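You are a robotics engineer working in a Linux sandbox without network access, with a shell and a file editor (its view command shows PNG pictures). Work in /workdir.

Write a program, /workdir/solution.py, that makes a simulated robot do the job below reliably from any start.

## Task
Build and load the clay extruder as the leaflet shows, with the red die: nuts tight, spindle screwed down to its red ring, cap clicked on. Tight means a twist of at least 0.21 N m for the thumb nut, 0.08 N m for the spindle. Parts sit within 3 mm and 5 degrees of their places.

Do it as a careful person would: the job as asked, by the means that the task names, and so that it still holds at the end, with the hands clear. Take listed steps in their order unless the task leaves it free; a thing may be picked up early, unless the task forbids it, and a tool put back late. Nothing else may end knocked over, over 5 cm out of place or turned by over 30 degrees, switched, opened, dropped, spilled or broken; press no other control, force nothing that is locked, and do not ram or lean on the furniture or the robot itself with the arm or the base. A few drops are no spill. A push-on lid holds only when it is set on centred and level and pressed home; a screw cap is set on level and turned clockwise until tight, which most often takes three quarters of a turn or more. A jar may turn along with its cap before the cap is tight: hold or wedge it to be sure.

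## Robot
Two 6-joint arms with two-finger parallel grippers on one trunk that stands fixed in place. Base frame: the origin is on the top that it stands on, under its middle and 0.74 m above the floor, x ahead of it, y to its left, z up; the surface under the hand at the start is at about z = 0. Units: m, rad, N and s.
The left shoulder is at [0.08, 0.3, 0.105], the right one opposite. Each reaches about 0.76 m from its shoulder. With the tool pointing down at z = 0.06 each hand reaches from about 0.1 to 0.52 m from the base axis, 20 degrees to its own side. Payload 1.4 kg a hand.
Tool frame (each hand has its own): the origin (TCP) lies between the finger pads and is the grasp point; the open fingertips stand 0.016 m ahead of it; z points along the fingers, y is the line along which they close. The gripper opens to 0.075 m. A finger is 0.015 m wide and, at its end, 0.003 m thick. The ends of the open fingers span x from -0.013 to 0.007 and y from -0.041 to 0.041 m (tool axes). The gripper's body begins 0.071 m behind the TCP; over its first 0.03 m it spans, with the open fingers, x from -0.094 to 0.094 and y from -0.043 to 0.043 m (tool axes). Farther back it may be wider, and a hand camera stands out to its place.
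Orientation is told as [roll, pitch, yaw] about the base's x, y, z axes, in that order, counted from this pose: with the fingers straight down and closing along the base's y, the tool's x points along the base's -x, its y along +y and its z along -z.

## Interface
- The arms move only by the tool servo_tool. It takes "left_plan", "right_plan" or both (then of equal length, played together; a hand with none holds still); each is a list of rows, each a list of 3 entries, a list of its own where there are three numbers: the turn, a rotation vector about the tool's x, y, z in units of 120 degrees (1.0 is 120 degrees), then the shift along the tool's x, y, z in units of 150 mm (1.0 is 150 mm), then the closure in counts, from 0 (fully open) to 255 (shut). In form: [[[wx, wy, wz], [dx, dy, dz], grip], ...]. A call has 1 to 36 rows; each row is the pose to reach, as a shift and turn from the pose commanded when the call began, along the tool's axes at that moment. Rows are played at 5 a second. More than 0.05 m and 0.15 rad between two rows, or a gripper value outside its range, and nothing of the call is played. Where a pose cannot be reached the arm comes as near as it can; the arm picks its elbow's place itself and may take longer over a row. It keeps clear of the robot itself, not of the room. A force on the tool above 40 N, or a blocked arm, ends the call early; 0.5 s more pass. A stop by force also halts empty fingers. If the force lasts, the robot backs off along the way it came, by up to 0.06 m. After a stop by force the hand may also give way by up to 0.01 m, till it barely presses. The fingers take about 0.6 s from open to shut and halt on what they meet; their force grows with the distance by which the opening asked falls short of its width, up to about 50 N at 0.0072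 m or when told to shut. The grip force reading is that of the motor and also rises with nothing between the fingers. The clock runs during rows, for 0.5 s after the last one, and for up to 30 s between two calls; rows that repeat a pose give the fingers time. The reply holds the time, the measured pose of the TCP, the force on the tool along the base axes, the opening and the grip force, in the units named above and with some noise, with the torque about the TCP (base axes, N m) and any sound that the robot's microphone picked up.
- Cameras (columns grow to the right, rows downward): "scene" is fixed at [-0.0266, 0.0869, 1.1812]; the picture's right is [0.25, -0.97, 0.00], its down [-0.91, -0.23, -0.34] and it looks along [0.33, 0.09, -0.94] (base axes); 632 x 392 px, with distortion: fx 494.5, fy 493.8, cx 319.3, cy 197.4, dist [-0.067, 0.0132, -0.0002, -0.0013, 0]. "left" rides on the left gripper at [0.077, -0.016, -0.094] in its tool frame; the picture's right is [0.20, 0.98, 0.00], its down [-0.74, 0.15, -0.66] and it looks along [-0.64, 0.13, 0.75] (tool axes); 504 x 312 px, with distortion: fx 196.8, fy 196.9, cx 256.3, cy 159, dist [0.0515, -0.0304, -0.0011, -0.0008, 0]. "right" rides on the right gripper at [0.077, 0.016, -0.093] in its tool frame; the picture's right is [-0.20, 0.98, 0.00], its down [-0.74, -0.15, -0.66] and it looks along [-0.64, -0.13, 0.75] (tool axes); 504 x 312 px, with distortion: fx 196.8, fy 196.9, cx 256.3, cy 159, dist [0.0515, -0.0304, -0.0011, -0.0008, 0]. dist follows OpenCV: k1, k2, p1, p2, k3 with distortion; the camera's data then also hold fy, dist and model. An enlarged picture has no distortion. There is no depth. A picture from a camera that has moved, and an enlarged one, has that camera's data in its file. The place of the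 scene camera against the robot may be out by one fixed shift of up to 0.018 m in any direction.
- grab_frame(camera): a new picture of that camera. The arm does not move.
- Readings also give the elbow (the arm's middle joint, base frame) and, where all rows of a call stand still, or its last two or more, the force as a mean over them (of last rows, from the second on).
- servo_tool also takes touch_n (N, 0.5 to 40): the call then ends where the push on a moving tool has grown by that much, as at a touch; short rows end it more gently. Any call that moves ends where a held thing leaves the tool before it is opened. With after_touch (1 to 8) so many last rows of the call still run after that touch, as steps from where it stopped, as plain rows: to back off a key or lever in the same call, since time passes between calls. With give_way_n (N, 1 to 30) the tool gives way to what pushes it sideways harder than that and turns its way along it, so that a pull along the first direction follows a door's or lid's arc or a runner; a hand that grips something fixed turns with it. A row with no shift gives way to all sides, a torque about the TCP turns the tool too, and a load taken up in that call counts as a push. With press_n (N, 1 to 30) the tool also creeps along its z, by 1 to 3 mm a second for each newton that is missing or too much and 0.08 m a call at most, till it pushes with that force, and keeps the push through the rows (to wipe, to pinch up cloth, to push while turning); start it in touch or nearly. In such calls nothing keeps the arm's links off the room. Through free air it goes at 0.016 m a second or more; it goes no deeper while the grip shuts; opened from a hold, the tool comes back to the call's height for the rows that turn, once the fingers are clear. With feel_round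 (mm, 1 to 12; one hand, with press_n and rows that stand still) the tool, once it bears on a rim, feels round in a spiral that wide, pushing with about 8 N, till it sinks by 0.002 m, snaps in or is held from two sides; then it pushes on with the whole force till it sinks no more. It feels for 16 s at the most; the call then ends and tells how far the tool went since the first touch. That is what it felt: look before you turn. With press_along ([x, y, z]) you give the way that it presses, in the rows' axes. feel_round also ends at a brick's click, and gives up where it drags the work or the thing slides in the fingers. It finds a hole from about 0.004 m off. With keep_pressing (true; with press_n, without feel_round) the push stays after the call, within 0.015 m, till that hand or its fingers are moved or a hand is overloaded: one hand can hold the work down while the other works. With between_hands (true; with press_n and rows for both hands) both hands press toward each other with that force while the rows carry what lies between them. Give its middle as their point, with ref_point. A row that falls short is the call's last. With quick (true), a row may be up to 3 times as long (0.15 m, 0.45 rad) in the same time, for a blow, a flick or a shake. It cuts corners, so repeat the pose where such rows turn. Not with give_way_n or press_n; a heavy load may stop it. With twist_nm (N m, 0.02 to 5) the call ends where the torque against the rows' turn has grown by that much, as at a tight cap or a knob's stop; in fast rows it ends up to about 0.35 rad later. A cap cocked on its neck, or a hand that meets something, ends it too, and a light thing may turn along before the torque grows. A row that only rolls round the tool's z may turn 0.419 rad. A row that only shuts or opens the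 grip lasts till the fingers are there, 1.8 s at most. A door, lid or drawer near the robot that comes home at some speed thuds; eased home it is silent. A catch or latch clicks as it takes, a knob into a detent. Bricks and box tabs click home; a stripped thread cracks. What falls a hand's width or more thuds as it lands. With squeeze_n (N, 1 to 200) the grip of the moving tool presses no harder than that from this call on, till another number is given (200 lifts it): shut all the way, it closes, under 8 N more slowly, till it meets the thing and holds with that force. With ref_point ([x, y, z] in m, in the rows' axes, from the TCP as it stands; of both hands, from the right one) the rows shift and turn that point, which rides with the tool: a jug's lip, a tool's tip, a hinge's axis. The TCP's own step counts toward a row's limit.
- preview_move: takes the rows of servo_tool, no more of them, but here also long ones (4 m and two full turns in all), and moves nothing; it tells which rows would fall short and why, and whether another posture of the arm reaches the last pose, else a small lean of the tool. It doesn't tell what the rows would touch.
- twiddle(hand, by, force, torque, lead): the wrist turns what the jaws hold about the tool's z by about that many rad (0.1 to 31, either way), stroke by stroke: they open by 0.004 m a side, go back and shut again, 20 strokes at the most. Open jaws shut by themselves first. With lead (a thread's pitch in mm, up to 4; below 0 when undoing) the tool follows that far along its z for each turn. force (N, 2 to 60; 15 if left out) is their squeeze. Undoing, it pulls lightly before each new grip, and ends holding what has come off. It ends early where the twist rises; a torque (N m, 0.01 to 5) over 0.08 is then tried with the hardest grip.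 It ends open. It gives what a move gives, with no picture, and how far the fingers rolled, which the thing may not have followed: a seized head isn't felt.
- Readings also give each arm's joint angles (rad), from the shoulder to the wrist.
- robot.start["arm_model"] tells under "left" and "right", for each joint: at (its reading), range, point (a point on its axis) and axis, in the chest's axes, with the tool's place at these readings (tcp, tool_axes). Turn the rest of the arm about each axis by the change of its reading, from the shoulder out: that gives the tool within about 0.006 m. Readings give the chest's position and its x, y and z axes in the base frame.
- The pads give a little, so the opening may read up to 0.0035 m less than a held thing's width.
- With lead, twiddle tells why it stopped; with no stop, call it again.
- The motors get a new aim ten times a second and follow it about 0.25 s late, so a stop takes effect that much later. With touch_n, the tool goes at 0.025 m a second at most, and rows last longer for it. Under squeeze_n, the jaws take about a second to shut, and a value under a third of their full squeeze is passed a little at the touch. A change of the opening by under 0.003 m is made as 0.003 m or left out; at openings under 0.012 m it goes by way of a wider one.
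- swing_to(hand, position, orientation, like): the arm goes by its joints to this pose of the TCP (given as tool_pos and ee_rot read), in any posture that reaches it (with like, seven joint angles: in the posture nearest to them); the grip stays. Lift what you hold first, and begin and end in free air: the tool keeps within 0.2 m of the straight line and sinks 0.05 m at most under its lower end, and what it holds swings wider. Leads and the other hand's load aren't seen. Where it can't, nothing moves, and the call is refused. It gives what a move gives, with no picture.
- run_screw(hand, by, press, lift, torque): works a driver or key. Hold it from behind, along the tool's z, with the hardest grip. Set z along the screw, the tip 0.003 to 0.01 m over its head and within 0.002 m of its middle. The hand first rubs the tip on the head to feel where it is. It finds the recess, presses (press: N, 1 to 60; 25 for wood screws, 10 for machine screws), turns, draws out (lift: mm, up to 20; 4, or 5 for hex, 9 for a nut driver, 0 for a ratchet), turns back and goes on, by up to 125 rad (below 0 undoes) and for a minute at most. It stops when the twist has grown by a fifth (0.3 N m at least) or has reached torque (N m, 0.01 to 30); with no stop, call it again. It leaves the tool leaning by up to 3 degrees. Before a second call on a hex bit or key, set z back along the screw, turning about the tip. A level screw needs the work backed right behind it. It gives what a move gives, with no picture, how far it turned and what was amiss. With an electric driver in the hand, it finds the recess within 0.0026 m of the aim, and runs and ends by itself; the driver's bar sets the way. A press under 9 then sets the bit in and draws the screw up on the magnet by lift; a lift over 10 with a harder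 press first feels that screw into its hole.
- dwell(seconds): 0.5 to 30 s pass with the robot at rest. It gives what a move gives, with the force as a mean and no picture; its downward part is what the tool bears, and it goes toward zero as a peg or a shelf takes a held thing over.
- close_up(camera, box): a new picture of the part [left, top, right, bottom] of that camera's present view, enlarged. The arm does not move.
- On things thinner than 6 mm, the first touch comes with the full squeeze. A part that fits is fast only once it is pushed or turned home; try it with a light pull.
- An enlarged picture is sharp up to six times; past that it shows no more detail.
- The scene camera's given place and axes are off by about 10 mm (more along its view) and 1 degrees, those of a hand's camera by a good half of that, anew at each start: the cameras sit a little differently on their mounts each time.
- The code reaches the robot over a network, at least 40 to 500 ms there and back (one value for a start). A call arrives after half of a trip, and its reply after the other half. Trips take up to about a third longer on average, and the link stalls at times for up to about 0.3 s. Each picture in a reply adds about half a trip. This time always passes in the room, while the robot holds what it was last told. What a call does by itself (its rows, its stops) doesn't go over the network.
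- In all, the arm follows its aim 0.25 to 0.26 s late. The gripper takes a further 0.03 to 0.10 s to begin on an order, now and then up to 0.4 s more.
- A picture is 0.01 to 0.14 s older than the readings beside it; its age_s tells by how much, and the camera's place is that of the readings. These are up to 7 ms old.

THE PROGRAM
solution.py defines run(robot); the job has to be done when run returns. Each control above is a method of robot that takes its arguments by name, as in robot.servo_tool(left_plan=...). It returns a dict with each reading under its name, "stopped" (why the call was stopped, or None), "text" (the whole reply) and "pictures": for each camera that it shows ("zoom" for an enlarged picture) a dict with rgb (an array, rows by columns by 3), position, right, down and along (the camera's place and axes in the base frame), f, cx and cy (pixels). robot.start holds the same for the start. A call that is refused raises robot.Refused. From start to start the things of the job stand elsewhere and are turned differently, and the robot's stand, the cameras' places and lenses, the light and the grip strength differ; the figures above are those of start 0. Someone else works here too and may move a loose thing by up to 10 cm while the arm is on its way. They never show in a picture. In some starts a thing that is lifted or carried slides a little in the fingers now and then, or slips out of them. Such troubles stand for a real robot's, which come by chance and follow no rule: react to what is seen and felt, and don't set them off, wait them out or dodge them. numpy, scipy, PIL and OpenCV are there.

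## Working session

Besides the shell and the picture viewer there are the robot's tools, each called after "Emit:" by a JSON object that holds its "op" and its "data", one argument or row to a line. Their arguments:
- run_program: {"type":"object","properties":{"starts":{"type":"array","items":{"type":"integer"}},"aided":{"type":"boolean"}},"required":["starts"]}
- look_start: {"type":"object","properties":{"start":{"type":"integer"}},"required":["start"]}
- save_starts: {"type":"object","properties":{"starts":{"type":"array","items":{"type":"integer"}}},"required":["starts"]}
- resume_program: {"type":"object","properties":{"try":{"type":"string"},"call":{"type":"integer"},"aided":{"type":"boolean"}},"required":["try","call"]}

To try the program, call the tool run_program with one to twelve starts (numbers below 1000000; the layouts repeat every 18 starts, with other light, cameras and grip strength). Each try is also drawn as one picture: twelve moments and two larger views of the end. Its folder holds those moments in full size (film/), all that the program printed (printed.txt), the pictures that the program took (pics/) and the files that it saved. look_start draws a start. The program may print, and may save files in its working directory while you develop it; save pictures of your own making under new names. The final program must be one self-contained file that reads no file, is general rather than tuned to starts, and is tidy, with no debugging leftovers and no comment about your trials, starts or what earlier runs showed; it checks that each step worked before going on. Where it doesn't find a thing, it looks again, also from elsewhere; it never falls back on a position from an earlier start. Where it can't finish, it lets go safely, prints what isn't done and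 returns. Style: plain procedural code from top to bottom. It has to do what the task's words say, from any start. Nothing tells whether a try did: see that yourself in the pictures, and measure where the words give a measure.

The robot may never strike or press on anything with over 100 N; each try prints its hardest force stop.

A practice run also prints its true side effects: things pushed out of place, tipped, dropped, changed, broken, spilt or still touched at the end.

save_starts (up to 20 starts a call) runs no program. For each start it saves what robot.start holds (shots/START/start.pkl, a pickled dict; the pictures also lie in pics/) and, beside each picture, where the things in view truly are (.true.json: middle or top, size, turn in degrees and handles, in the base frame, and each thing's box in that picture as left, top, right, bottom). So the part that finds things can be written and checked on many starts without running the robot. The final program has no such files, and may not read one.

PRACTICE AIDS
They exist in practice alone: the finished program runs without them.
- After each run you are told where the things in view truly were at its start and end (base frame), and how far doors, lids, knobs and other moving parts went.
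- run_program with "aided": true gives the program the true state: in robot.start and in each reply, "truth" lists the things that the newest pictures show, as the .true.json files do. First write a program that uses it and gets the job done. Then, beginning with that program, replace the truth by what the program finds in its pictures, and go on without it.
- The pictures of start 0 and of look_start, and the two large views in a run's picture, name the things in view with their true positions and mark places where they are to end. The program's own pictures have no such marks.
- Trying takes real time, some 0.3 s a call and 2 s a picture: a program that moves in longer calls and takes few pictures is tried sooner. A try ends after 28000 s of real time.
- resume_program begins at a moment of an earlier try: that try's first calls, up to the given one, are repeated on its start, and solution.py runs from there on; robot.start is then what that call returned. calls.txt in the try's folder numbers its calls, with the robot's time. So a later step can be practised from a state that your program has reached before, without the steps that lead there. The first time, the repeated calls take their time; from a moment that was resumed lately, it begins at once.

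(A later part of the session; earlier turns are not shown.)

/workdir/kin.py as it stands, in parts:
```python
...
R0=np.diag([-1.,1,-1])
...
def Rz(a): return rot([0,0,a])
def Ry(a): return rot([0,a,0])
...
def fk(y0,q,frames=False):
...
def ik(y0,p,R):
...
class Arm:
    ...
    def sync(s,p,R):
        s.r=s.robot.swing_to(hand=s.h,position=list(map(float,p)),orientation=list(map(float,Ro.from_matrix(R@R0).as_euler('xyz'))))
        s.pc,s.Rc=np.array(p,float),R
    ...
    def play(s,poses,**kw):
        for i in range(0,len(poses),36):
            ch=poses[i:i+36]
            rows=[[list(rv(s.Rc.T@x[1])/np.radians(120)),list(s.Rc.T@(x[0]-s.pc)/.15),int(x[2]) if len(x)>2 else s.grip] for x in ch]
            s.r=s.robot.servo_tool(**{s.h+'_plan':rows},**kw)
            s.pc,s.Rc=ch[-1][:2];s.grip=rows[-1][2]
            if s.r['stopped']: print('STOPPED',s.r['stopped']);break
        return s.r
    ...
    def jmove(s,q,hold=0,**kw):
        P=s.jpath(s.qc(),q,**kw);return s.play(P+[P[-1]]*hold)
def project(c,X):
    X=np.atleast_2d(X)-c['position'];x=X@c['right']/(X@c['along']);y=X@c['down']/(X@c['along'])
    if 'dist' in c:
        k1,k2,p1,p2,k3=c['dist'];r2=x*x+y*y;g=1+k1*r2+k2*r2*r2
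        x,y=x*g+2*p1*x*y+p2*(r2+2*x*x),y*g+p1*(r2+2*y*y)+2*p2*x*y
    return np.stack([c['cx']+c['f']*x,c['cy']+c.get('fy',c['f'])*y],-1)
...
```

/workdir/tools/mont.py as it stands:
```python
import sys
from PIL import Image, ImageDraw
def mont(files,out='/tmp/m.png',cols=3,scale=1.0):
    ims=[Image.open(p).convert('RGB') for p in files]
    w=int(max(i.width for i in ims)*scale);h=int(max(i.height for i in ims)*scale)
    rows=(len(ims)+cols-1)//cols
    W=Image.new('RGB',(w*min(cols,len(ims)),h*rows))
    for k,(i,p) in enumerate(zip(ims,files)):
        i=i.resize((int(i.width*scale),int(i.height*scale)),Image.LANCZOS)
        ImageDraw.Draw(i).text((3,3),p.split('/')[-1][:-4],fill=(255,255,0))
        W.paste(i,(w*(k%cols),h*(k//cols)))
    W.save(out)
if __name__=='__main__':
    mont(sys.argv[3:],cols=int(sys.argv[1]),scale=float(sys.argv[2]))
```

```bash
cd /workdir; cat > vis.py <<'E'
import cv2
import numpy as np
from scipy.spatial import ConvexHull
from scipy.spatial.transform import Rotation


def rot(vector):
    return Rotation.from_rotvec(vector).as_matrix()


def rotvec(matrix):
    return Rotation.from_matrix(matrix[:3, :3]).as_rotvec()


def frame(position=(0, 0, 0), turn=(0, 0, 0)):
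    pose = np.eye(4)
    pose[:3, :3] = rot(turn) if np.ndim(turn) == 1 else turn
    pose[:3, 3] = position
    return pose


def apply(pose, points):
    return np.asarray(points, float) @ pose[:3, :3].T + pose[:3, 3]


inverse = np.linalg.inv
norm = np.linalg.norm

COLOURS = dict(table=(190, 165, 125), red=(182, 74, 58), steel=(160, 156, 148), mirror=(140, 126, 106),
               clay=(125, 116, 104), white=(200, 193, 175), blue=(60, 90, 101), black=(60, 60, 58),
               brass=(150, 112, 33), orange=(215, 125, 55), hole=(70, 60, 48), finger=(50, 48, 45))


def tint(rgb):
    """Two chroma channels and a weak lightness channel; differences do not depend on the light."""
    log = np.log(np.asarray(rgb, np.float32) + 10)
    return log @ np.array([[1, 0, .1], [-1, -1, .1], [0, 1, .1]], np.float32)


def solid(colour, points):
    hull = ConvexHull(points)
    return dict(colour=colour, points=hull.points[hull.vertices], planes=np.unique(hull.equations.round(6), axis=0))


def lathe(colour, profile, x=0, y=0, sides=36, phase=0):
    """Convex solid of revolution from (radius, height) pairs in mm."""
    angle = np.arange(sides) * 2 * np.pi / sides + phase
    return solid(colour, np.array([(x + r * np.cos(a), y + r * np.sin(a), z) for r, z in profile for a in angle]) / 1000)


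def rod(colour, radius, low, high, x=0, y=0):
    return lathe(colour, [(radius, low), (radius, high)], x, y)


def slab(colour, half_x, half_y, low, high):
    return solid(colour, np.array([(i * half_x, j * half_y, z) for i in (-1, 1) for j in (-1, 1) for z in (low, high)]) / 1000)


def pixels(view, points):
    local = apply(inverse(view['pose']), points)
    return view['centre'] + view['f'] * local[..., :2] / np.maximum(local[..., 2:], 1e-3)


def rays(view, pixel):
    flat = (np.asarray(pixel, float) - view['centre']) / view['f']
    return np.concatenate([flat, np.ones_like(flat[..., :1])], -1) @ view['pose'][:3, :3].T


def first_hit(view, pixel, bodies):
    """Depth and colour name of what the bodies (solids, pose) show at these pixels."""
    depth = np.full(len(pixel), np.inf)
    colour = np.full(len(pixel), 'table', dtype=object)
    way = rays(view, pixel)
    for solids, pose in bodies:
        eye, local = apply(inverse(pose), view['pose'][:3, 3]), way @ pose[:3, :3]
        for part in solids:
            slope = local @ part['planes'][:, :3].T
            reach = -(part['planes'] @ np.append(eye, 1)) / np.where(slope == 0, 1e-12, slope)
            enter = np.where(slope < 0, reach, 0).max(1)
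            hit = (enter < np.where(slope >= 0, reach, np.inf).min(1)) & (enter < depth)
            depth[hit], colour[hit] = enter[hit], part['colour']
    return depth, colour


def outline(view, solids, pose, others, spacing=4):
    """Visible outline points of a body, their normals in the picture and the step of tint across them."""
    points, normals, own = [], [], []
    for part in solids:
        if apply(inverse(view['pose']) @ pose, part['points'])[:, 2].min() < .01:
            continue
        flat = pixels(view, apply(pose, part['points']))
        loop = cv2.convexHull(flat.astype(np.float32), returnPoints=False)[:, 0]
        sides = flat[np.roll(loop, -1)] - flat[loop]
        ends = np.cumsum(norm(sides, axis=1))
        at = np.arange(spacing / 2, ends[-1], spacing)
        i = np.searchsorted(ends, at)
        length = norm(sides[i], axis=1)
        share = ((ends[i] - at) / length)[:, None]
        points.append(share * part['points'][loop[i]] + (1 - share) * part['points'][np.roll(loop, -1)[i]])
        normals.append(sides[i][:, ::-1] * [1, -1] / length[:, None])
        own += [part['colour']] * len(i)
    if not own:
        return np.zeros((0, 3)), np.zeros((0, 2)), np.zeros((0, 3))
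    points, normals, own = np.vstack(points), np.vstack(normals), np.array(own, dtype=object)
    flat = pixels(view, apply(pose, points))
    keep = ((flat > 6) & (flat < np.array(view['rgb'].shape[1::-1]) - 7)).all(1)
    points, normals, own, flat = points[keep], normals[keep], own[keep], flat[keep]
    bodies = [(solids, pose)] + list(others)
    depth, inner = first_hit(view, flat - .3 * normals, bodies)
    _, outer = first_hit(view, flat + .3 * normals, bodies)
    _, deeper = first_hit(view, flat - 3 * normals, bodies)
    _, farther = first_hit(view, flat + 3 * normals, bodies)
    step = np.array([TINTS[a] - TINTS[b] for a, b in zip(inner, outer)]).reshape(-1, 3)
    keep = (inner == own) & (inner == deeper) & (outer == farther) & (norm(step, axis=1) > .13)
    keep &= depth > apply(inverse(view['pose']) @ pose, points)[:, 2] - .006
    return points[keep], normals[keep], step[keep]


TINTS = {name: tint(rgb) for name, rgb in COLOURS.items()}


def sample(image, pixel):
    pixel = pixel.astype(np.float32)
    return cv2.remap(image, pixel[..., 0], pixel[..., 1], cv2.INTER_LINEAR, borderMode=cv2.BORDER_REPLICATE)


def likeness(seen, step):
    """How well the seen steps of tint match the expected ones, 0 to 1."""
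    size = norm(step, axis=-1)
    along = (seen * step).sum(-1) / size
    across = np.sqrt(np.maximum((seen ** 2).sum(-1) - along ** 2, 0))
    return np.clip((along - .6 * across) / (.6 * size), 0, 1)


def best_shift(view, flat, normals, step, reach):
    """The shift in the picture that lays an outline best on the edges there."""
    pick = slice(None, None, max(1, len(flat) // 120))
    flat, normals, step = flat[pick], normals[pick], step[pick]
    axis = np.linspace(-reach, reach, 2 * int(min(reach / 2, 25)) + 1)
    shifts = np.stack(np.meshgrid(axis, axis), -1).reshape(-1, 1, 2)
    gap = max(3, 1.2 * (axis[1] - axis[0]))
    seen = sample(view['tint'], flat - gap * normals + shifts) - sample(view['tint'], flat + gap * normals + shifts)
    score = likeness(seen, step).mean(1) - .03 * (shifts[:, 0] ** 2).sum(1) / reach ** 2
    return shifts[score.argmax(), 0], score.max()


def edges_near(view, flat, normals, step, reach):
    """Offsets along the normals to the edges within reach, and their likeness to the expected edge."""
    offsets = np.arange(-reach - 4, reach + 5)
    line = flat[:, None] + offsets[:, None] * normals[:, None]
    colours, tints = sample(view['smooth'], line), sample(view['tint'], line)
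    slope = norm(colours[:, 2:] - colours[:, :-2], axis=-1)
    before, here, after = slope[:, 2:-4], slope[:, 3:-3], slope[:, 4:-2]
    peak = (here > before) & (here >= after) & (here > 3)
    fine = .5 * (before - after) / np.minimum(before - 2 * here + after, -1e-6)
    seen = (tints[:, :-8] + tints[:, 2:-6] - tints[:, 6:-2] - tints[:, 8:]) / 2
    return offsets[4:-4] + np.clip(fine, -.5, .5), likeness(seen, step[:, None]) * peak


def nudged(pose, change, pivot):
    """The pose shifted by change[:3] and turned by change[3:] about the pivot."""
    return frame(pivot + change[:3], change[3:]) @ frame(-pivot) @ pose


def fit(view, solids, guess, spread, others=(), search=0., pivot=None):
    """Pose of a body from its outline. spread: prior errors (3 shifts, 3 turns) or their covariance."""
    pivot = apply(guess, np.vstack([s['points'] for s in solids]).mean(0)) if pivot is None else pivot
    prior = inverse(np.diag(np.square(spread)) if np.ndim(spread) == 1 else spread)
    change, found = np.zeros(6), dict(pose=guess, score=0., count=0, weight=prior)
    distance = apply(inverse(view['pose']), pivot)[2]
    stages = [(14, (8, 6, 4, 3)), (6, (3, 2, 1.5)), (4, (1.5, 1.2, 1.2))]
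    for stage, (reach, widths) in enumerate(stages):
        pose = nudged(guess, change, pivot)
        points, normals, step = outline(view, solids, pose, others)
        if len(points) < 12:
            return found
        flat = pixels(view, apply(pose, points))
        if stage == 0 and search:
            flat = flat + best_shift(view, flat, normals, step, max(6, search * view['f'] / abs(distance)))[0]
        offsets, match = edges_near(view, flat, normals, step, reach)
        rows = np.arange(len(points))
        now = np.zeros(len(points))
        for width in widths:
            vote = match * np.exp(-.5 * ((offsets - now[:, None]) / width) ** 2)
            best = vote.argmax(1)
            weight = vote[rows, best] * (match[rows, best] > .15) / (2.5 * width ** 2)
            for _ in range(2):
                moved = [pixels(view, apply(nudged(guess, change + d, pivot), points)) for d in np.eye(7, 6, -1) * 1e-5]
                along = ((np.array(moved) - flat) * normals).sum(-1)
                slope = (along[1:] - along[0]).T / 1e-5
                total = slope.T @ (weight[:, None] * slope) + prior
                update = np.linalg.solve(total, slope.T @ (weight * (offsets[rows, best] - along[0])) - prior @ change)
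                change = change + update
                now = along[0] + slope @ update
    miss = offsets[rows, best] - now
    good = (match[rows, best] > .25) & (abs(miss) < 1.5)
    return dict(pose=nudged(guess, change, pivot), score=good.mean(), count=good.sum(), weight=total, change=change,
                points=points, normals=normals, good=good, seen=flat + offsets[rows, best][:, None] * normals, miss=miss)


def make_view(picture, pose=None):
    rgb = np.asarray(picture['rgb'])
    smooth = cv2.GaussianBlur(rgb.astype(np.float32), (0, 0), 1.)
    if pose is None:
        pose = frame(picture['position'], Rotation.from_matrix(np.array([picture[k] for k in ('right', 'down', 'along')]).T).as_matrix())
    return dict(rgb=rgb, smooth=smooth, tint=tint(smooth), pose=pose, f=picture['f'], centre=np.array([picture['cx'], picture['cy']]))
E
cat > dbg.py <<'E'
from vis import *
def draw(view,fits,scale=2,text=''):
    im=cv2.resize(view['rgb'],None,fx=scale,fy=scale,interpolation=cv2.INTER_CUBIC)
    for f in fits:
        if 'points' not in f: continue
        u=pixels(view,apply(f['pose'],f['points']))
        for p,g in zip(u,f['good']):
            cv2.circle(im,tuple(int(round((x+.5)*scale-.5)) for x in p),1,(0,255,0) if g else (255,0,255),-1)
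    cv2.putText(im,text+' '+' '.join('%.2f/%d'%(f['score'],f['count']) for f in fits),(4,16),cv2.FONT_HERSHEY_SIMPLEX,.55,(255,255,0),1)
    return im
def sheet(ims,cols=3,out='/tmp/m.png'):
    h=max(i.shape[0] for i in ims);w=max(i.shape[1] for i in ims)
    W=np.zeros((h*((len(ims)+cols-1)//cols),w*min(cols,len(ims)),3),np.uint8)
    for k,i in enumerate(ims): W[h*(k//cols):,w*(k%cols):][:i.shape[0],:i.shape[1]]=i
    cv2.imwrite(out,W[:,:,::-1])
E
cat > /tmp/g.py <<'E'
import sys;sys.path.insert(0,'/workdir')
from dbg import *
import pickle,time
np.set_printoptions(precision=2,suppress=True,linewidth=170)
G=dict(py=55,top=191,sh=160,Tx=37,Ty=71,Tz=48,Uz=40,Bx=53,By=86,Bz=6,Hx=41,Hy=73,Hz=11,pr=8,sr=4,hr=7)
def stand(g):
    S=[slab('blue',g['Bx'],g['By'],0,g['Bz']),slab('blue',g['Tx'],g['Ty'],g['Uz'],g['Tz'])]
    for s in (-1,1):
        S+=[rod('blue',11,g['Bz'],g['Uz'],0,s*g['py']),rod('mirror',g['pr'],g['Tz'],g['sh'],0,s*g['py']),rod('steel',g['pr'],g['sh']-.1,g['sh']+.05,0,s*g['py']),lathe('steel',[(g['sr'],g['sh']),(g['sr'],g['top']-1.5),(g['sr']-1.2,g['top'])],0,s*g['py'])]
        S+=[lathe('steel',[(g['hr'],g['Bz']),(g['hr'],g['Hz'])],t*g['Hx'],s*g['Hy'],6,np.pi/6) for t in (-1,1)]
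    return S
if __name__=='__main__':
  ims=[]
  for s in [7,9,12,14,15,16]:
    t,z=pickle.load(open(f'runs/008_start{s}/log.pkl','rb'))[-1]
    v=make_view(z);t0=time.time()
    f=fit(v,stand(G),frame([.35,t['centre'][1],0]),[.03,.03,.03,.02,.02,.05],search=.04)
    print(s,f['change']*1000,time.time()-t0)
    ims.append(draw(v,[f],1.5)[:,170:780])
  sheet(ims)
E
python3 /tmp/g.py
```

```text
7 [25.86  5.62 30.74 -1.82 20.29  4.12] 0.10131144523620605
9 [-11.44 -17.19 -11.04   0.13  18.28 -12.91] 0.08600258827209473
12 [-13.29  -1.29   9.5    5.33   9.    -3.14] 0.08114981651306152
14 [ 11.13  -4.19  39.86   9.88 -13.72  -9.24] 0.07013988494873047
15 [ -1.73  -3.12  19.51  13.76   5.91 -11.67] 0.07828950881958008
16 [ 2.05  3.48 15.52 -1.21 13.4  -8.45] 0.0872793197631836
```

View /tmp/m.png

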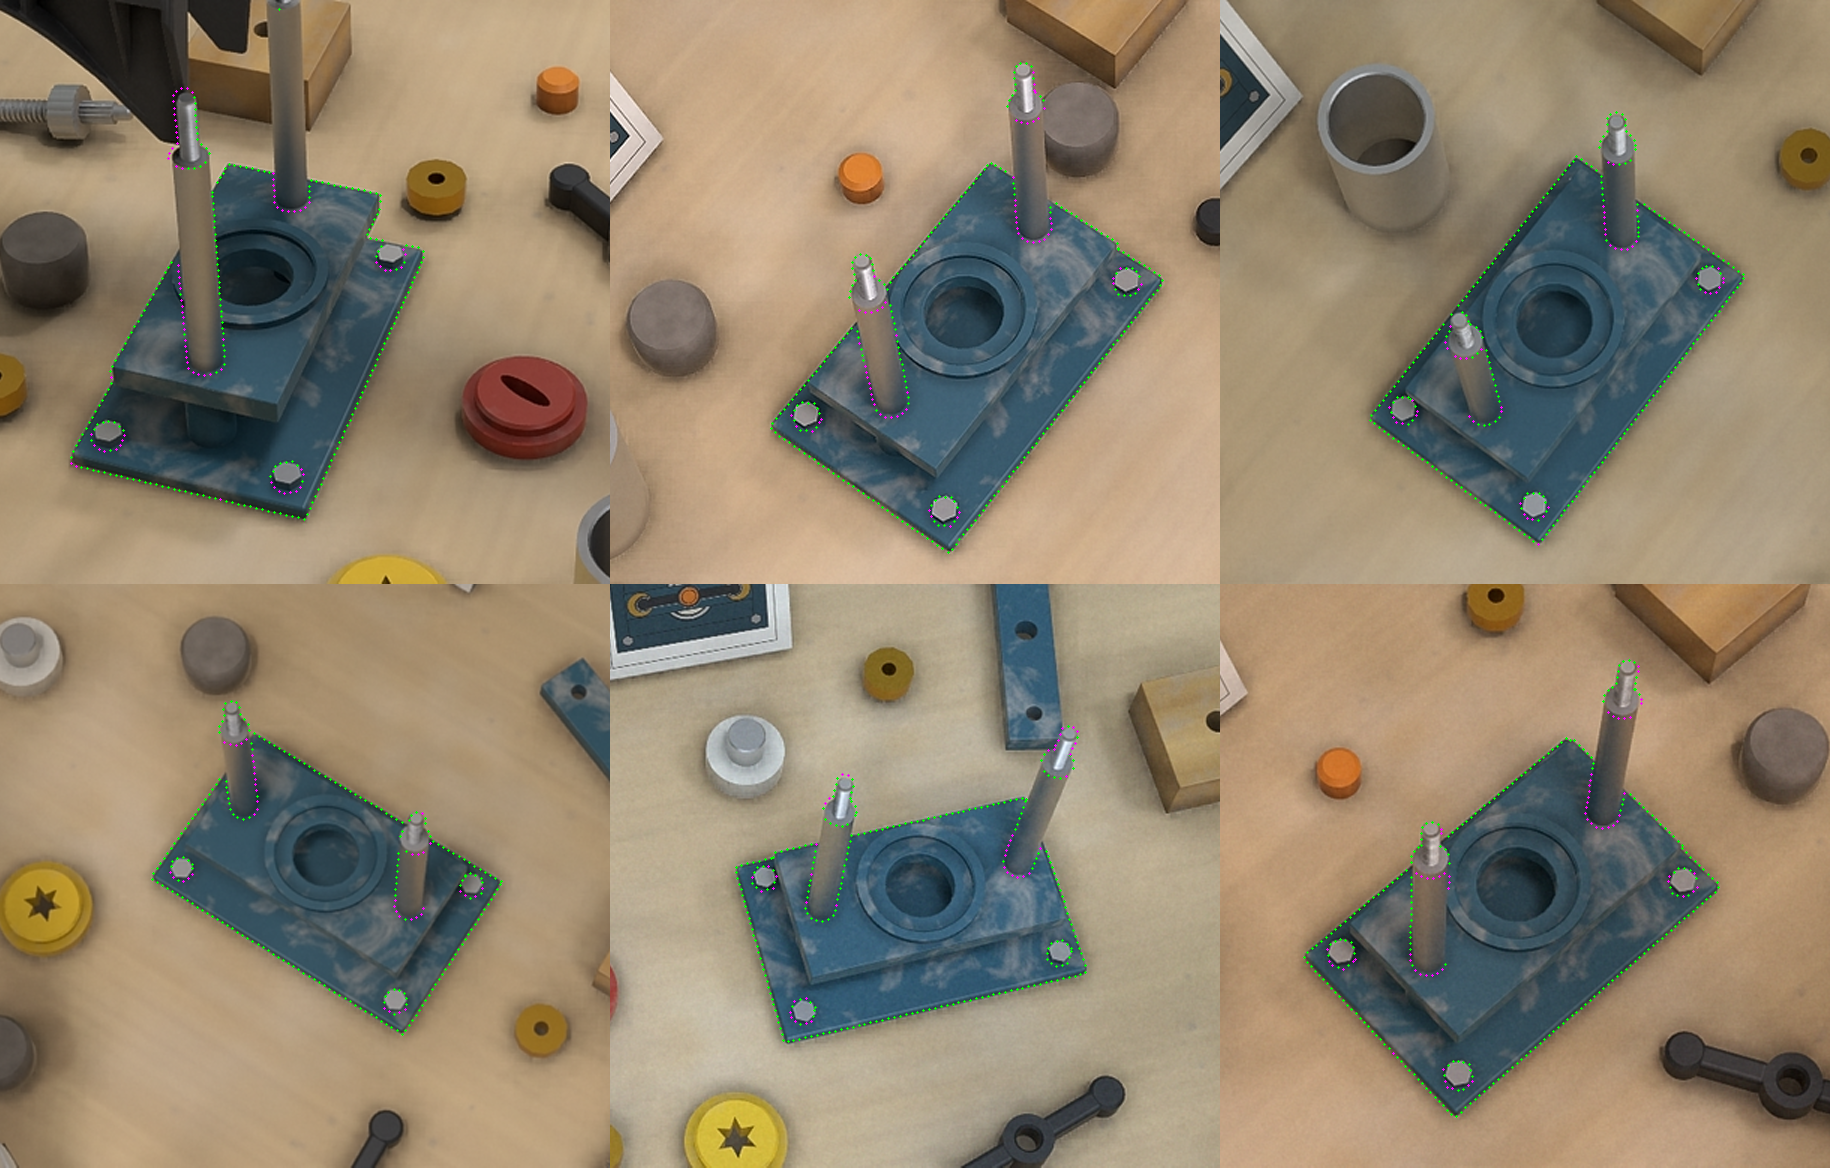

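```bash
cd /workdir; cat > geo.py <<'E'
from dbg import *
def sdist(view,part,pose,seen):
    flat=pixels(view,apply(pose,part['points']))
    loop=cv2.convexHull(flat.astype(np.float32),returnPoints=False)[:,0]
    a=flat[loop];s=np.roll(a,-1,0)-a;n=s[:,::-1]*[1,-1]/norm(s,axis=1)[:,None]
    return (seen@n.T-(a*n).sum(1)).max(1)
def refine(factory,G,free,views,poses,spread,others=None,iters=3,search=0,verbose=True,prior=3.):
    """views: list of views; poses: guesses. Returns G, fits"""
    G=dict(G);G0=dict(G);guess=list(poses);poses=list(poses)
    for it in range(iters):
        S=factory(G);Ss=[factory({**G,k:G[k]+.05}) for k in free]
        A=np.eye(len(free))/prior**2;b=np.array([G0[k]-G[k] for k in free])/prior**2;fits=[];res=[]
        for i,v in enumerate(views):
            f=fit(v,S,guess[i],spread,others[i] if others else (),search=search);fits.append(f)
            if f['score']<.4: continue
            T=f['pose'];m=f['good'];seen=f['seen'][m];P=f['points'][m]
            own=np.array([abs((P@s['planes'][:,:3].T+s['planes'][:,3]).max(1))*1e4+abs(sdist(v,s,T,pixels(v,apply(T,P)))) for s in S]).argmin(0)
            def r(S,T):
                o=np.zeros(len(seen))
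                for j in set(own): o[own==j]=sdist(v,S[j],T,seen[own==j])
                return o
            r0=r(S,T);res.append(r0)
            Jg=np.array([(r(s,T)-r0)/.05 for s in Ss]).T
            Jp=np.array([(r(S,nudged(T,d,T[:3,3]))-r0)/1e-4 for d in np.eye(6)*1e-4]).T
            w=1/(1+(r0/.7)**2)
            H=Jp.T@(w[:,None]*Jp)+np.diag(1/np.square(spread));C=Jg.T@(w[:,None]*Jp)@inverse(H)
            A+=Jg.T@(w[:,None]*Jg)-C@Jp.T@(w[:,None]*Jg);b+=-Jg.T@(w*r0)+C@Jp.T@(w*r0)
        d=np.linalg.solve(A,b)
        for k,x in zip(free,d): G[k]+=x
        if verbose: print(it,'rms %.2f'%np.sqrt(np.mean(np.concatenate(res)**2)),len(res),' '.join('%s %.2f'%(k,G[k]) for k in free))
    if verbose: print('sd',np.sqrt(np.diag(inverse(A))).round(2))
    return G,fits
E
cat > /tmp/g.py <<'E'
import sys;sys.path.insert(0,'/workdir')
from geo import *
import pickle,time
np.set_printoptions(precision=2,suppress=True,linewidth=170)
G=dict(py=55,top=191,sh=160,Tx=37,Ty=71,Tz=48,Uz=40,Bx=53,By=86,Bz=6,Hx=41,Hy=73,Hz=11,pr=8,sr=4,hr=7)
def stand(g):
    S=[slab('blue',g['Bx'],g['By'],0,g['Bz']),slab('blue',g['Tx'],g['Ty'],g['Uz'],g['Tz'])]
    for s in (-1,1):
        S+=[rod('blue',11,g['Bz'],g['Uz'],0,s*g['py']),rod('mirror',g['pr'],g['Tz'],g['sh'],0,s*g['py']),rod('steel',g['pr'],g['sh']-.1,g['sh']+.05,0,s*g['py']),lathe('steel',[(g['sr'],g['sh']),(g['sr'],g['top']-1.5),(g['sr']-1.2,g['top'])],0,s*g['py'])]
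        S+=[lathe('steel',[(g['hr'],g['Hz']-.1),(g['hr'],g['Hz'])],t*g['Hx'],s*g['Hy'],6,np.pi/6) for t in (-1,1)]
    return S
if __name__=='__main__':
  L=pickle.load(open('runs/007_start2/log.pkl','rb'))
  V=[make_view(l[2]) for l in L]
  S=stand(G)
  F=[fit(v,S,frame([.35,.3,0]),[.01,.01,.01,.06,.06,.06],search=.03) for v in V]
  F=[fit(v,S,f['pose'],[.01,.01,.01,.06,.06,.06],search=.005) for v,f in zip(V,F)]
  print([round(f['score'],2) for f in F])
  G2,F=refine(stand,G,[k for k in G if k!='py'],V,[f['pose'] for f in F],[.01,.01,.01,.06,.06,.06])
  sheet([draw(v,[f],1.2) for v,f in list(zip(V,F))[:12]])
  pickle.dump([f['pose'] for f in F],open('/tmp/F.pkl','wb'))
  for f in F[:12]: print(f['pose'][:3,3]*1000,np.degrees(rotvec(f['pose'])))
E
python3 /tmp/g.py
```

```text
[np.float64(0.8), np.float64(0.75), np.float64(0.74), np.float64(0.82), np.float64(0.83), np.float64(0.77), np.float64(0.75), np.float64(0.77), np.float64(0.76), np.float64(0.82), np.float64(0.74), np.float64(0.81), np.float64(0.77), np.float64(0.78), np.float64(0.76), np.float64(0.66), np.float64(0.72), np.float64(0.77), np.float64(0.72), np.float64(0.77), np.float64(0.74), np.float64(0.74), np.float64(0.67), np.float64(0.76), np.float64(0.6), np.float64(0.84), np.float64(0.79), np.float64(0.74), np.float64(0.76), np.float64(0.81), np.float64(0.68), np.float64(0.76), np.float64(0.84), np.float64(0.78), np.float64(0.65), np.float64(0.74), np.float64(0.78), np.float64(0.69), np.float64(0.76), np.float64(0.76)]
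0 rms 0.60 40 top 193.08 sh 162.32 Tx 37.08 Ty 70.57 Tz 49.28 Uz 39.83 Bx 53.55 By 86.07 Bz 5.99 Hx 41.24 Hy 73.10 Hz 11.72 pr 7.55 sr 3.85 hr 6.68
1 rms 0.43 40 top 193.12 sh 163.44 Tx 37.05 Ty 70.41 Tz 49.90 Uz 39.67 Bx 53.69 By 86.09 Bz 6.11 Hx 41.31 Hy 73.17 Hz 12.05 pr 7.36 sr 3.84 hr 6.54
2 rms 0.35 40 top 193.18 sh 163.70 Tx 37.05 Ty 70.39 Tz 50.00 Uz 39.60 Bx 53.72 By 86.10 Bz 6.13 Hx 41.31 Hy 73.16 Hz 12.13 pr 7.31 sr 3.83 hr 6.48
sd [0.29 0.24 0.06 0.08 0.15 0.36 0.08 0.09 0.24 0.06 0.07 0.15 0.02 0.05 0.03]
[361.51 306.97 -12.15] [-0.35  1.36  0.36]
[365.33 300.95 -11.05] [-0.96  1.21  0.31]
[363.12 303.96 -11.74] [-0.59  1.26  0.34]
[368.85 293.46  -7.69] [-1.37  1.43  0.1 ]
[368.95 291.75  -7.58] [-1.34  1.38  0.21]
[358.02 304.19 -13.25] [-0.41  1.35  0.35]
[355.93 305.47 -13.52] [-0.18  1.57  0.35]
[357.67 309.31 -12.24] [-0.22  1.39  0.57]
[358.51 307.97 -11.89] [-0.3   1.26  0.28]
[368.88 293.42  -7.91] [-1.43  1.41  0.13]
[359.17 301.8  -13.33] [-0.7   1.55  0.28]
[359.23 305.39 -13.24] [-0.41  1.49  0.68]
```

View /tmp/m.png

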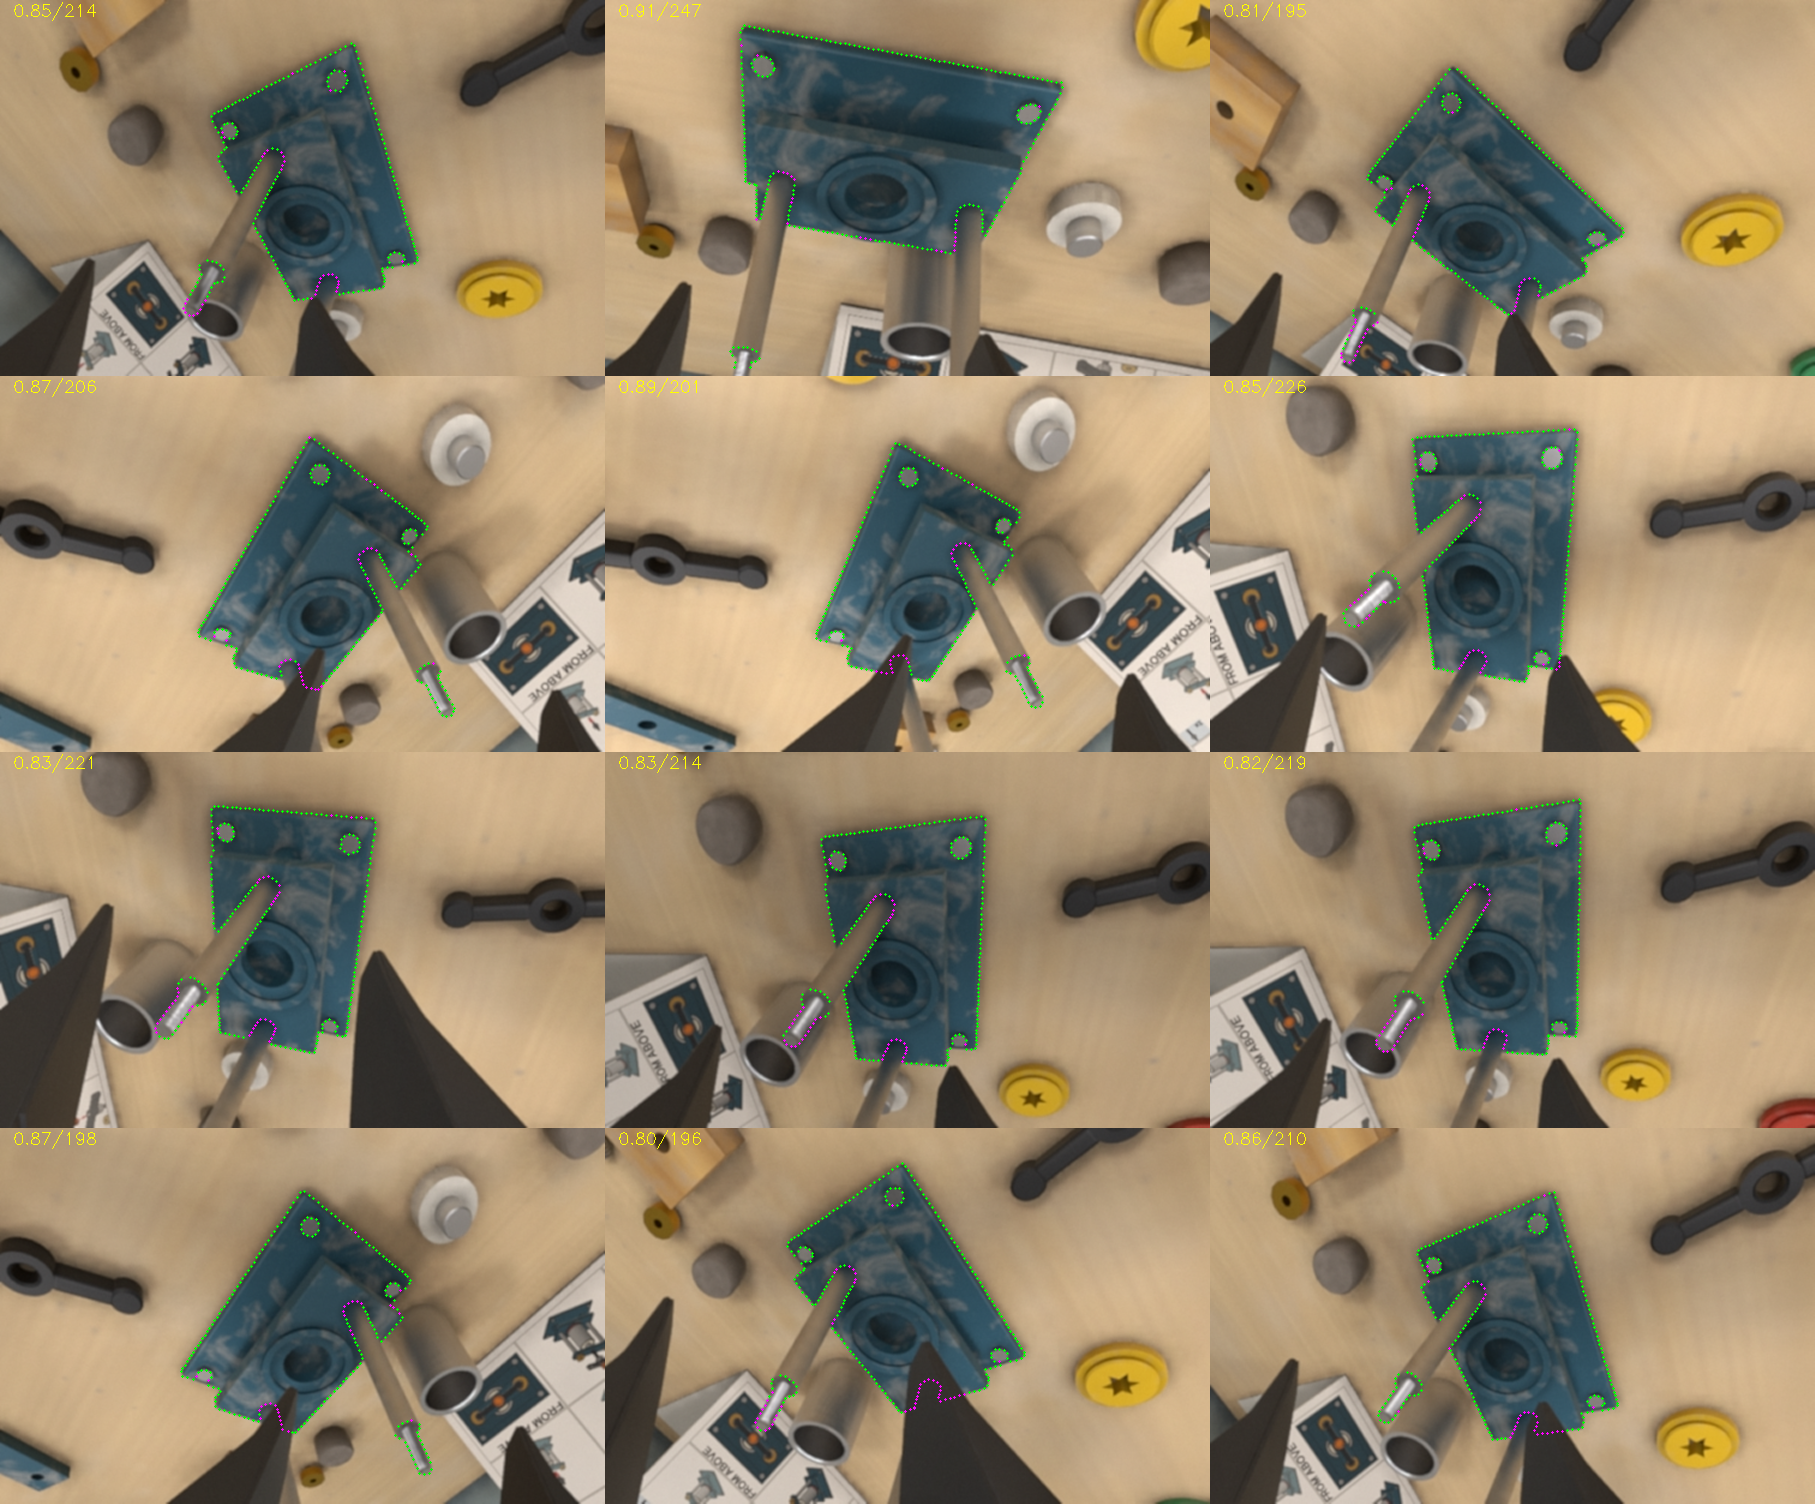

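```bash
cd /workdir; cat > /tmp/k.py <<'E'
import sys;sys.path.insert(0,'/workdir')
from geo import *
import kin,pickle
from scipy.optimize import least_squares
np.set_printoptions(precision=2,suppress=True,linewidth=170)
L=pickle.load(open('runs/007_start2/log.pkl','rb'));F=pickle.load(open('/tmp/F.pkl','rb'))
V=[make_view(l[2]) for l in L]
C=[inverse(T)@v['pose'] for T,v in zip(F,V)]   # camera in stand frame
Q=[kin.ik(.3,*kin.pose(l[1])) for l in L];QC=[l[0] for l in L]
M=[inverse(frame(*kin.pose(l[1])))@v['pose'] for l,v in zip(L,V)]
print('mount',np.mean([m[:3,3] for m in M],0)*1000,np.std([m[:3,3] for m in M],0)*1000,np.std([rotvec(inverse(M[0])@m) for m in M],0)*1000)
M0=frame(np.mean([m[:3,3] for m in M],0),Rotation.from_matrix([m[:3,:3] for m in M]).mean().as_matrix());print(np.round(M0,4).tolist())
def torque(q):
    p,R,P,A=kin.fk(.3,q,True)
    ms=[(2,1.0,(P[1]+P[2])/2),(3,.9,(P[2]+P[3])/2),(4,.4,P[3]),(5,.4,P[4]),(6,.7,p+R@[-.035,0,-.09])]
    return np.array([sum(A[j]@np.cross(c-P[j],[0,0,-9.8*m]) for k,m,c in ms if k>j) for j in range(6)])
TQ=[torque(q) for q in Q]
def res(x,use,raw=False):
    r=[];S=frame([x[0],x[1],0],[0,0,x[2]])
    for q,qc,c,tq in zip(Q,QC,C,TQ):
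        d=x[3:9].copy()
        if 'g' in use: d=d+x[15:21]*tq
        if 'b' in use: d=d+x[21:27]*np.sign(qc-q)
        if 's' in use: d=d+x[28:34]*np.tanh(tq/.05)
        if 'l' in use: d=d+x[34:40]*(q-np.mean(Q,0))
        T=frame(*kin.fk(.3,q+d))@M0@frame(x[9:12],x[12:15])
        c=c.copy();c[:3,3]*=1+x[27]
        E=T@inverse(S@c)
        piv=apply(S,[0,0,.05])
        r.append(np.r_[(apply(E,piv)-piv)/.0005,rotvec(E)/.002])
    if raw: return np.array(r)*[.5,.5,.5,2,2,2]
    return np.r_[np.ravel(r),x[3:9]/.04,x[9:12]/.008,x[12:15]/.015,x[15:21]/.02,x[21:27]/.01,x[27]/.01,x[28:34]/.01,x[34:40]/.03]
for use in ['','g','gb','gs','gl','gbsl']:
    x0=np.zeros(40);x0[:2]=.35,.3
    s=least_squares(res,x0,args=(use,));x=s.x*1000
    print(use,'rms mm/mrad',res(s.x,use,True).std(0));print('  stand',x[:3],'off',x[3:9],'cam',x[9:15],'scale',x[27]);print('  g',x[15:21],'b',x[21:27],'s',x[28:34],'l',x[34:40])
print(np.min(TQ,0),np.max(TQ,0));print(np.min(Q,0),np.max(Q,0))
E
python3 /tmp/k.py
```

```text
mount [ 74.94 -15.54 -90.73] [0.58 0.76 0.22] [0.93 1.22 1.34]
[[0.2032, -0.7384, -0.643, 0.0749], [0.9791, 0.1539, 0.1328, -0.0155], [0.0009, -0.6566, 0.7542, -0.0907], [0.0, 0.0, 0.0, 1.0]]
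 rms mm/mrad [0.28 0.78 0.35 2.43 2.4  2.6 ]
  stand [366.29 301.59  -1.29] off [ -0.01  -3.36   6.91 -29.62   9.02  -8.37] cam [ -3.89   4.81 -20.09   2.45   0.23   4.31] scale 20.937496941666556
  g [-0.  0.  0.  0.  0.  0.] b [0. 0. 0. 0. 0. 0.] s [0. 0. 0. 0. 0. 0.] l [0. 0. 0. 0. 0. 0.]
g rms mm/mrad [0.27 0.79 0.37 2.42 2.25 2.6 ]
  stand [367.19 301.56  -1.35] off [ -0.01   1.21   7.46 -27.61   8.84  -8.39] cam [ -3.93   4.42 -19.84   2.27   0.35   4.46] scale 22.37775965386141
  g [-0.   -0.45 -1.38  1.34  0.11  2.12] b [0. 0. 0. 0. 0. 0.] s [0. 0. 0. 0. 0. 0.] l [0. 0. 0. 0. 0. 0.]
gb rms mm/mrad [0.26 0.55 0.34 2.22 2.17 1.81]
  stand [367.72 301.59  -0.63] off [ -0.01   3.58  12.46 -29.93   9.17  -7.88] cam [ -3.89   4.74 -20.64   2.13   0.39   4.38] scale 23.049386079107332
  g [ 0.   -0.44 -2.31  0.08 -1.74 17.03] b [-2.13 -0.38 -0.13 -0.18 -1.05 -0.22] s [0. 0. 0. 0. 0. 0.] l [0. 0. 0. 0. 0. 0.]
gs rms mm/mrad [0.27 0.79 0.37 2.4  2.25 2.6 ]
  stand [367.19 301.56  -1.33] off [ -0.01   1.17   7.13 -25.97   8.86  -8.35] cam [ -3.93   4.42 -19.87   2.25   0.35   4.45] scale 22.452443174936615
  g [-0.   -0.45 -1.4   1.31  1.84  0.33] b [-0. -0. -0.  0. -0. -0.] s [ 0.    0.07  0.45 -1.62 -0.22  0.18] l [0. 0. 0. 0. 0. 0.]
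gl rms mm/mrad [0.28 0.79 0.32 2.42 2.08 2.55]
  stand [367.86 301.5   -1.36] off [ -0.01   2.56   4.17 -35.07   8.64  -8.35] cam [ -3.92   5.15 -20.26   3.7    0.64   4.68] scale 20.00557165803032
  g [ 0.   -0.48  0.42  1.72 22.94  8.71] b [ 0. -0. -0. -0.  0.  0.] s [ 0. -0.  0.  0. -0.  0.] l [-5.37  0.29 -0.07  0.53 11.9  -0.35]
gbsl rms mm/mrad [0.29 0.52 0.29 2.24 2.01 1.83]
  stand [368.03 301.56  -0.89] off [ -0.01   3.5    5.49 -32.51   8.62  -8.43] cam [ -3.86   5.31 -21.3    3.65   0.65   4.69] scale 22.741820132666668
  g [-0.   -0.34 -0.27  0.8  18.66  0.13] b [-2.14 -0.37 -0.26 -0.26 -1.2   0.01] s [-0.    0.22  0.34 -2.03  0.96 -1.29] l [-0.9   0.81  1.79  1.64 16.16 -1.25]
[ 0.    0.5   4.61  0.3  -0.16 -0.02] [0.   3.72 4.94 0.52 0.17 0.02]
[-0.47 -0.58  1.51  1.33 -0.26 -1.45] [ 0.34 -0.14  1.86  1.47  0.33  1.74]
```

```bash
cd /workdir; python3 - <<'E'
s=open('/tmp/k.py').read()
s=s.replace("def torque(q):","Q0=Q\nQ=[kin.ik(.3,(v['pose']@inverse(M0))[:3,3],(v['pose']@inverse(M0))[:3,:3]) for v in V]\nprint(((np.array(Q)-Q0)*1000)[:12]);print(((np.array(QC)-Q0)*1000)[:12])\ndef torque(q):")
s=s.replace("['','g','gb','gs','gl','gbsl']","['','b']")
s+="print(res(s.x,use,True)[:20])"
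open('/tmp/k2.py','w').write(s)
E
python3 /tmp/k2.py
```

```text
mount [ 74.94 -15.54 -90.73] [0.58 0.76 0.22] [0.93 1.22 1.34]
[[0.2032, -0.7384, -0.643, 0.0749], [0.9791, 0.1539, 0.1328, -0.0155], [0.0009, -0.6566, 0.7542, -0.0907], [0.0, 0.0, 0.0, 1.0]]
[[ 1.38 -0.52  1.56 -1.11 -0.37  0.78]
 [ 6.31 -0.54  0.77  1.12 -4.06 -8.18]
 [ 3.49 -1.42  0.09 -0.55 -1.26 -1.8 ]
 [ 7.26  1.22 -0.45 -1.65 -2.48 -7.98]
 [ 8.21  3.12 -4.54  1.66 -3.87 -8.22]
 [-0.75  3.54 -3.64  0.49 -0.18  1.61]
 [ 2.27  3.14 -3.1  -0.02 -1.68 -0.25]
 [ 0.23  3.29 -3.14  0.28  0.03 -1.82]
 [ 1.24  2.91 -2.36 -1.64 -2.32 -1.71]
 [ 7.44  2.39 -1.74 -1.01 -3.36 -7.6 ]
 [ 2.42  1.38 -2.49  0.83 -1.89 -0.16]
 [ 0.87  0.89 -1.68  0.79 -0.28 -0.08]]
[[ -5.28  -7.62   8.77  17.52  14.1   14.44]
 [ 10.64  -4.84  14.53  16.21 -18.42 -18.41]
 [  1.14   3.15 -12.66 -19.21  10.07   9.3 ]
 [  2.45   3.79 -16.86  10.29  -9.75 -16.25]
 [  1.1    9.49   7.79 -13.29 -13.68 -15.02]
 [-11.12 -11.85  13.18 -17.73  16.52  18.25]
 [ -5.91   8.25 -17.61  12.39  15.78  16.52]
 [  1.28  13.37 -22.34  18.9   19.19  -8.8 ]
 [ -7.53 -13.61   8.01 -14.91  11.53  -4.3 ]
 [  5.49 -14.74  16.07  13.05 -15.06 -13.45]
 [ -4.36  10.05 -16.71  15.88 -17.31  16.21]
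 [  4.07  10.57 -20.92  17.34  15.5   17.77]]
 rms mm/mrad [0.3  0.78 0.25 2.61 2.33 2.32]
  stand [367.24 302.65  -0.51] off [ -0.01  -2.84   9.14 -31.6    9.69  -7.74] cam [ -3.9    5.81 -19.81   2.37  -0.13   3.85] scale 21.08348062844121
  g [0. 0. 0. 0. 0. 0.] b [0. 0. 0. 0. 0. 0.] s [0. 0. 0. 0. 0. 0.] l [0. 0. 0. 0. 0. 0.]
b rms mm/mrad [0.24 0.44 0.23 2.25 2.25 1.45]
  stand [367.59 302.93   1.15] off [ -0.    -1.14   4.77 -28.67   9.87  -7.14] cam [ -3.96   5.38 -19.59   1.9   -0.16   3.76] scale 22.196379041752444
  g [ 0. -0.  0. -0. -0.  0.] b [-2.07 -0.48 -0.14 -0.32 -1.33 -1.33] s [0. 0. 0. 0. 0. 0.] l [0. 0. 0. 0. 0. 0.]
[ 0.    0.49  4.61  0.3  -0.16 -0.02] [0.   3.73 4.94 0.52 0.17 0.02]
[-0.47 -0.59  1.51  1.33 -0.26 -1.46] [ 0.35 -0.14  1.86  1.47  0.33  1.74]
[[  0.11   0.55  -0.43   0.39   0.25   0.16]
 [ -0.07  -0.46  -0.06  -1.69  -2.73  -0.54]
 [  0.49  -0.16   0.4   -1.77  -2.49  -0.42]
 [  0.13   0.14  -0.27  -1.14   2.74   0.38]
 [  0.21   0.02  -0.1    0.02   2.03   1.71]
 [ -0.07  -0.36   0.14   2.51   0.82  -1.11]
 [ -0.12   0.17   0.47   0.27   1.92  -1.46]
 [ -0.23   0.75   0.08   1.59   0.62   1.19]
 [ -0.01  -0.19   0.06  -0.17  -0.27   0.28]
 [ -0.06   0.05  -0.48  -1.67   3.43   0.54]
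 [ -0.03  -0.46   0.16  -3.27   0.56  -1.37]
 [  0.23   0.6   -0.31   1.1    0.74   0.93]
 [ -0.41  -0.25   0.17   1.93  -0.05  -0.03]
 [ -0.18  -0.22  -0.     0.77   0.44  -1.03]
 [  0.76  -0.02   0.18 -10.02   2.34  -1.83]
 [  0.25   0.02  -0.15   0.92   0.55   1.69]
 [  0.17   0.66  -0.04   2.19  -6.44   3.97]
 [ -0.25  -0.46   0.59   2.81  -0.52  -1.59]
 [  0.08  -0.4   -0.    -1.96   0.44  -0.95]
 [ -0.17  -0.02   0.27  -0.46  -0.53   0.83]]
```

```bash
cd /workdir
cat > solution.py <<'E'
import sys,pickle;sys.path.insert(0,'/workdir')
from kin import *
def run(robot):
    a=Arm(robot,'left')
    p,R=a.pose()
    a.play([(a.pc+[0,0,.02*k],Ry(-.1*k)@a.Rc) for k in (1,2,3,4)])
    a.sync([0.3,0.3,0.27],Ry(-.5)@R0)
    a.jmove(ik(.3,np.array([0.25,0.6,0.24]),Rz(1.)@Ry(-.4)@R0))
    log=[]
    c=robot.start['pictures']['scene']
    a.jmove(ik(.3,np.array([0.2,0.55,0.1]),Rz(1.)@R0),3)
    for g in (0,85,170,255):
        r=a.play([(a.pc,a.Rc,g)]*5)
        log.append((r,robot.close_up(camera='left',box=[150,90,370,226])['pictures']['zoom'],robot.close_up(camera='left',box=[0,0,504,312])['pictures']['zoom']))
        print(r['left_finger_gap'],r['left_grip_force'])
    a.play([(a.pc,a.Rc,0)]*4)
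    for yaw in (-.31,.47,1.26,2.83):
        r=a.jmove(ik(.3,np.array([0.2,0.55,0.1]),Rz(yaw)@R0),3)
        u=project(c,[.2,.55,.19])[0]
        log.append((r,robot.close_up(camera='scene',box=[int(u[0]-120),int(u[1]-100),int(u[0]+120),int(u[1]+90)])['pictures']['zoom']))
    pickle.dump(log,open('log.pkl','wb'))
E
```

```text
(no output)
```

Emit:
{"op": "run_program", "data": {
  "starts": [7]
}}

```text
start 7: the program ran to its end; ended at 43 s after 25 calls; force stops 0; side effects: none; picture: runs/009_start7/film.png
truly, at the start (base frame, m): strap die middle [0.232, 0.298, 0.008], turned -24.0 degrees; extruder barrel middle [0.149, 0.429, 0.043], turned 46.0 degrees; clay slug middle [0.473, 0.282, 0.015], turned -59.0 degrees; clay slug middle [0.362, 0.603, 0.015], turned -4.0 degrees; piston middle [0.463, 0.561, 0.018], turned 74.0 degrees; crosshead middle [0.158, 0.078, 0.007], turned -6.0 degrees; wing handle middle [0.207, 0.179, 0.009], turned -36.0 degrees; thumb nut middle [0.464, 0.361, 0.008], turned 102.0 degrees; thumb nut middle [0.311, 0.169, 0.008], turned 78.0 degrees; spindle middle [0.524, 0.174, 0.013], turned 5.0 degrees; lock cap middle [0.274, 0.073, 0.009], turned 115.0 degrees; long ware board middle [0.48, -0.2, 0.006], turned -88.0 degrees; star die middle [0.255, 0.43, 0.008], turned -70.0 degrees; spindle block middle [0.425, 0.1, 0.017], turned -90.0 degrees; leaflet middle [0.636, 0.525, 0.133], turned -89.0 degrees; coil die middle [0.265, 0.61, 0.008], turned -70.0 degrees
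truly, at the end (base frame, m): extruder barrel middle [0.149, 0.429, 0.043], turned 46.0 degrees; clay slug middle [0.473, 0.282, 0.015], turned -59.0 degrees; clay slug middle [0.362, 0.603, 0.015], turned -4.0 degrees; piston middle [0.463, 0.561, 0.018], turned 74.0 degrees; crosshead middle [0.158, 0.078, 0.007], turned -6.0 degrees; wing handle middle [0.207, 0.179, 0.009], turned -36.0 degrees; thumb nut middle [0.464, 0.361, 0.008], turned 102.0 degrees; thumb nut middle [0.311, 0.169, 0.008], turned 78.0 degrees; spindle middle [0.524, 0.174, 0.013], turned 5.0 degrees; coil die middle [0.265, 0.61, 0.008], turned -70.0 degrees; star die middle [0.255, 0.43, 0.008], turned -70.0 degrees; long ware board middle [0.48, -0.2, 0.006], turned -88.0 degrees; bagged clay middle [0.45, 0.85, 0.043], turned -94.0 degrees; spindle block middle [0.425, 0.1, 0.017], turned -90.0 degrees; leaflet middle [0.636, 0.525, 0.133], turned -89.0 degrees
0.0752 0.0
0.05 0.1
0.0248 0.1
0.0 46.1
```

```bash
cd /workdir; D=$(ls -d runs/*/ | tail -1); python3 tools/mont.py 3 1 $(ls $D/pics/*zoom.png | sed -n '1p;2p;3p;5p;7p;9,12p')
```

```text
(no output)
```

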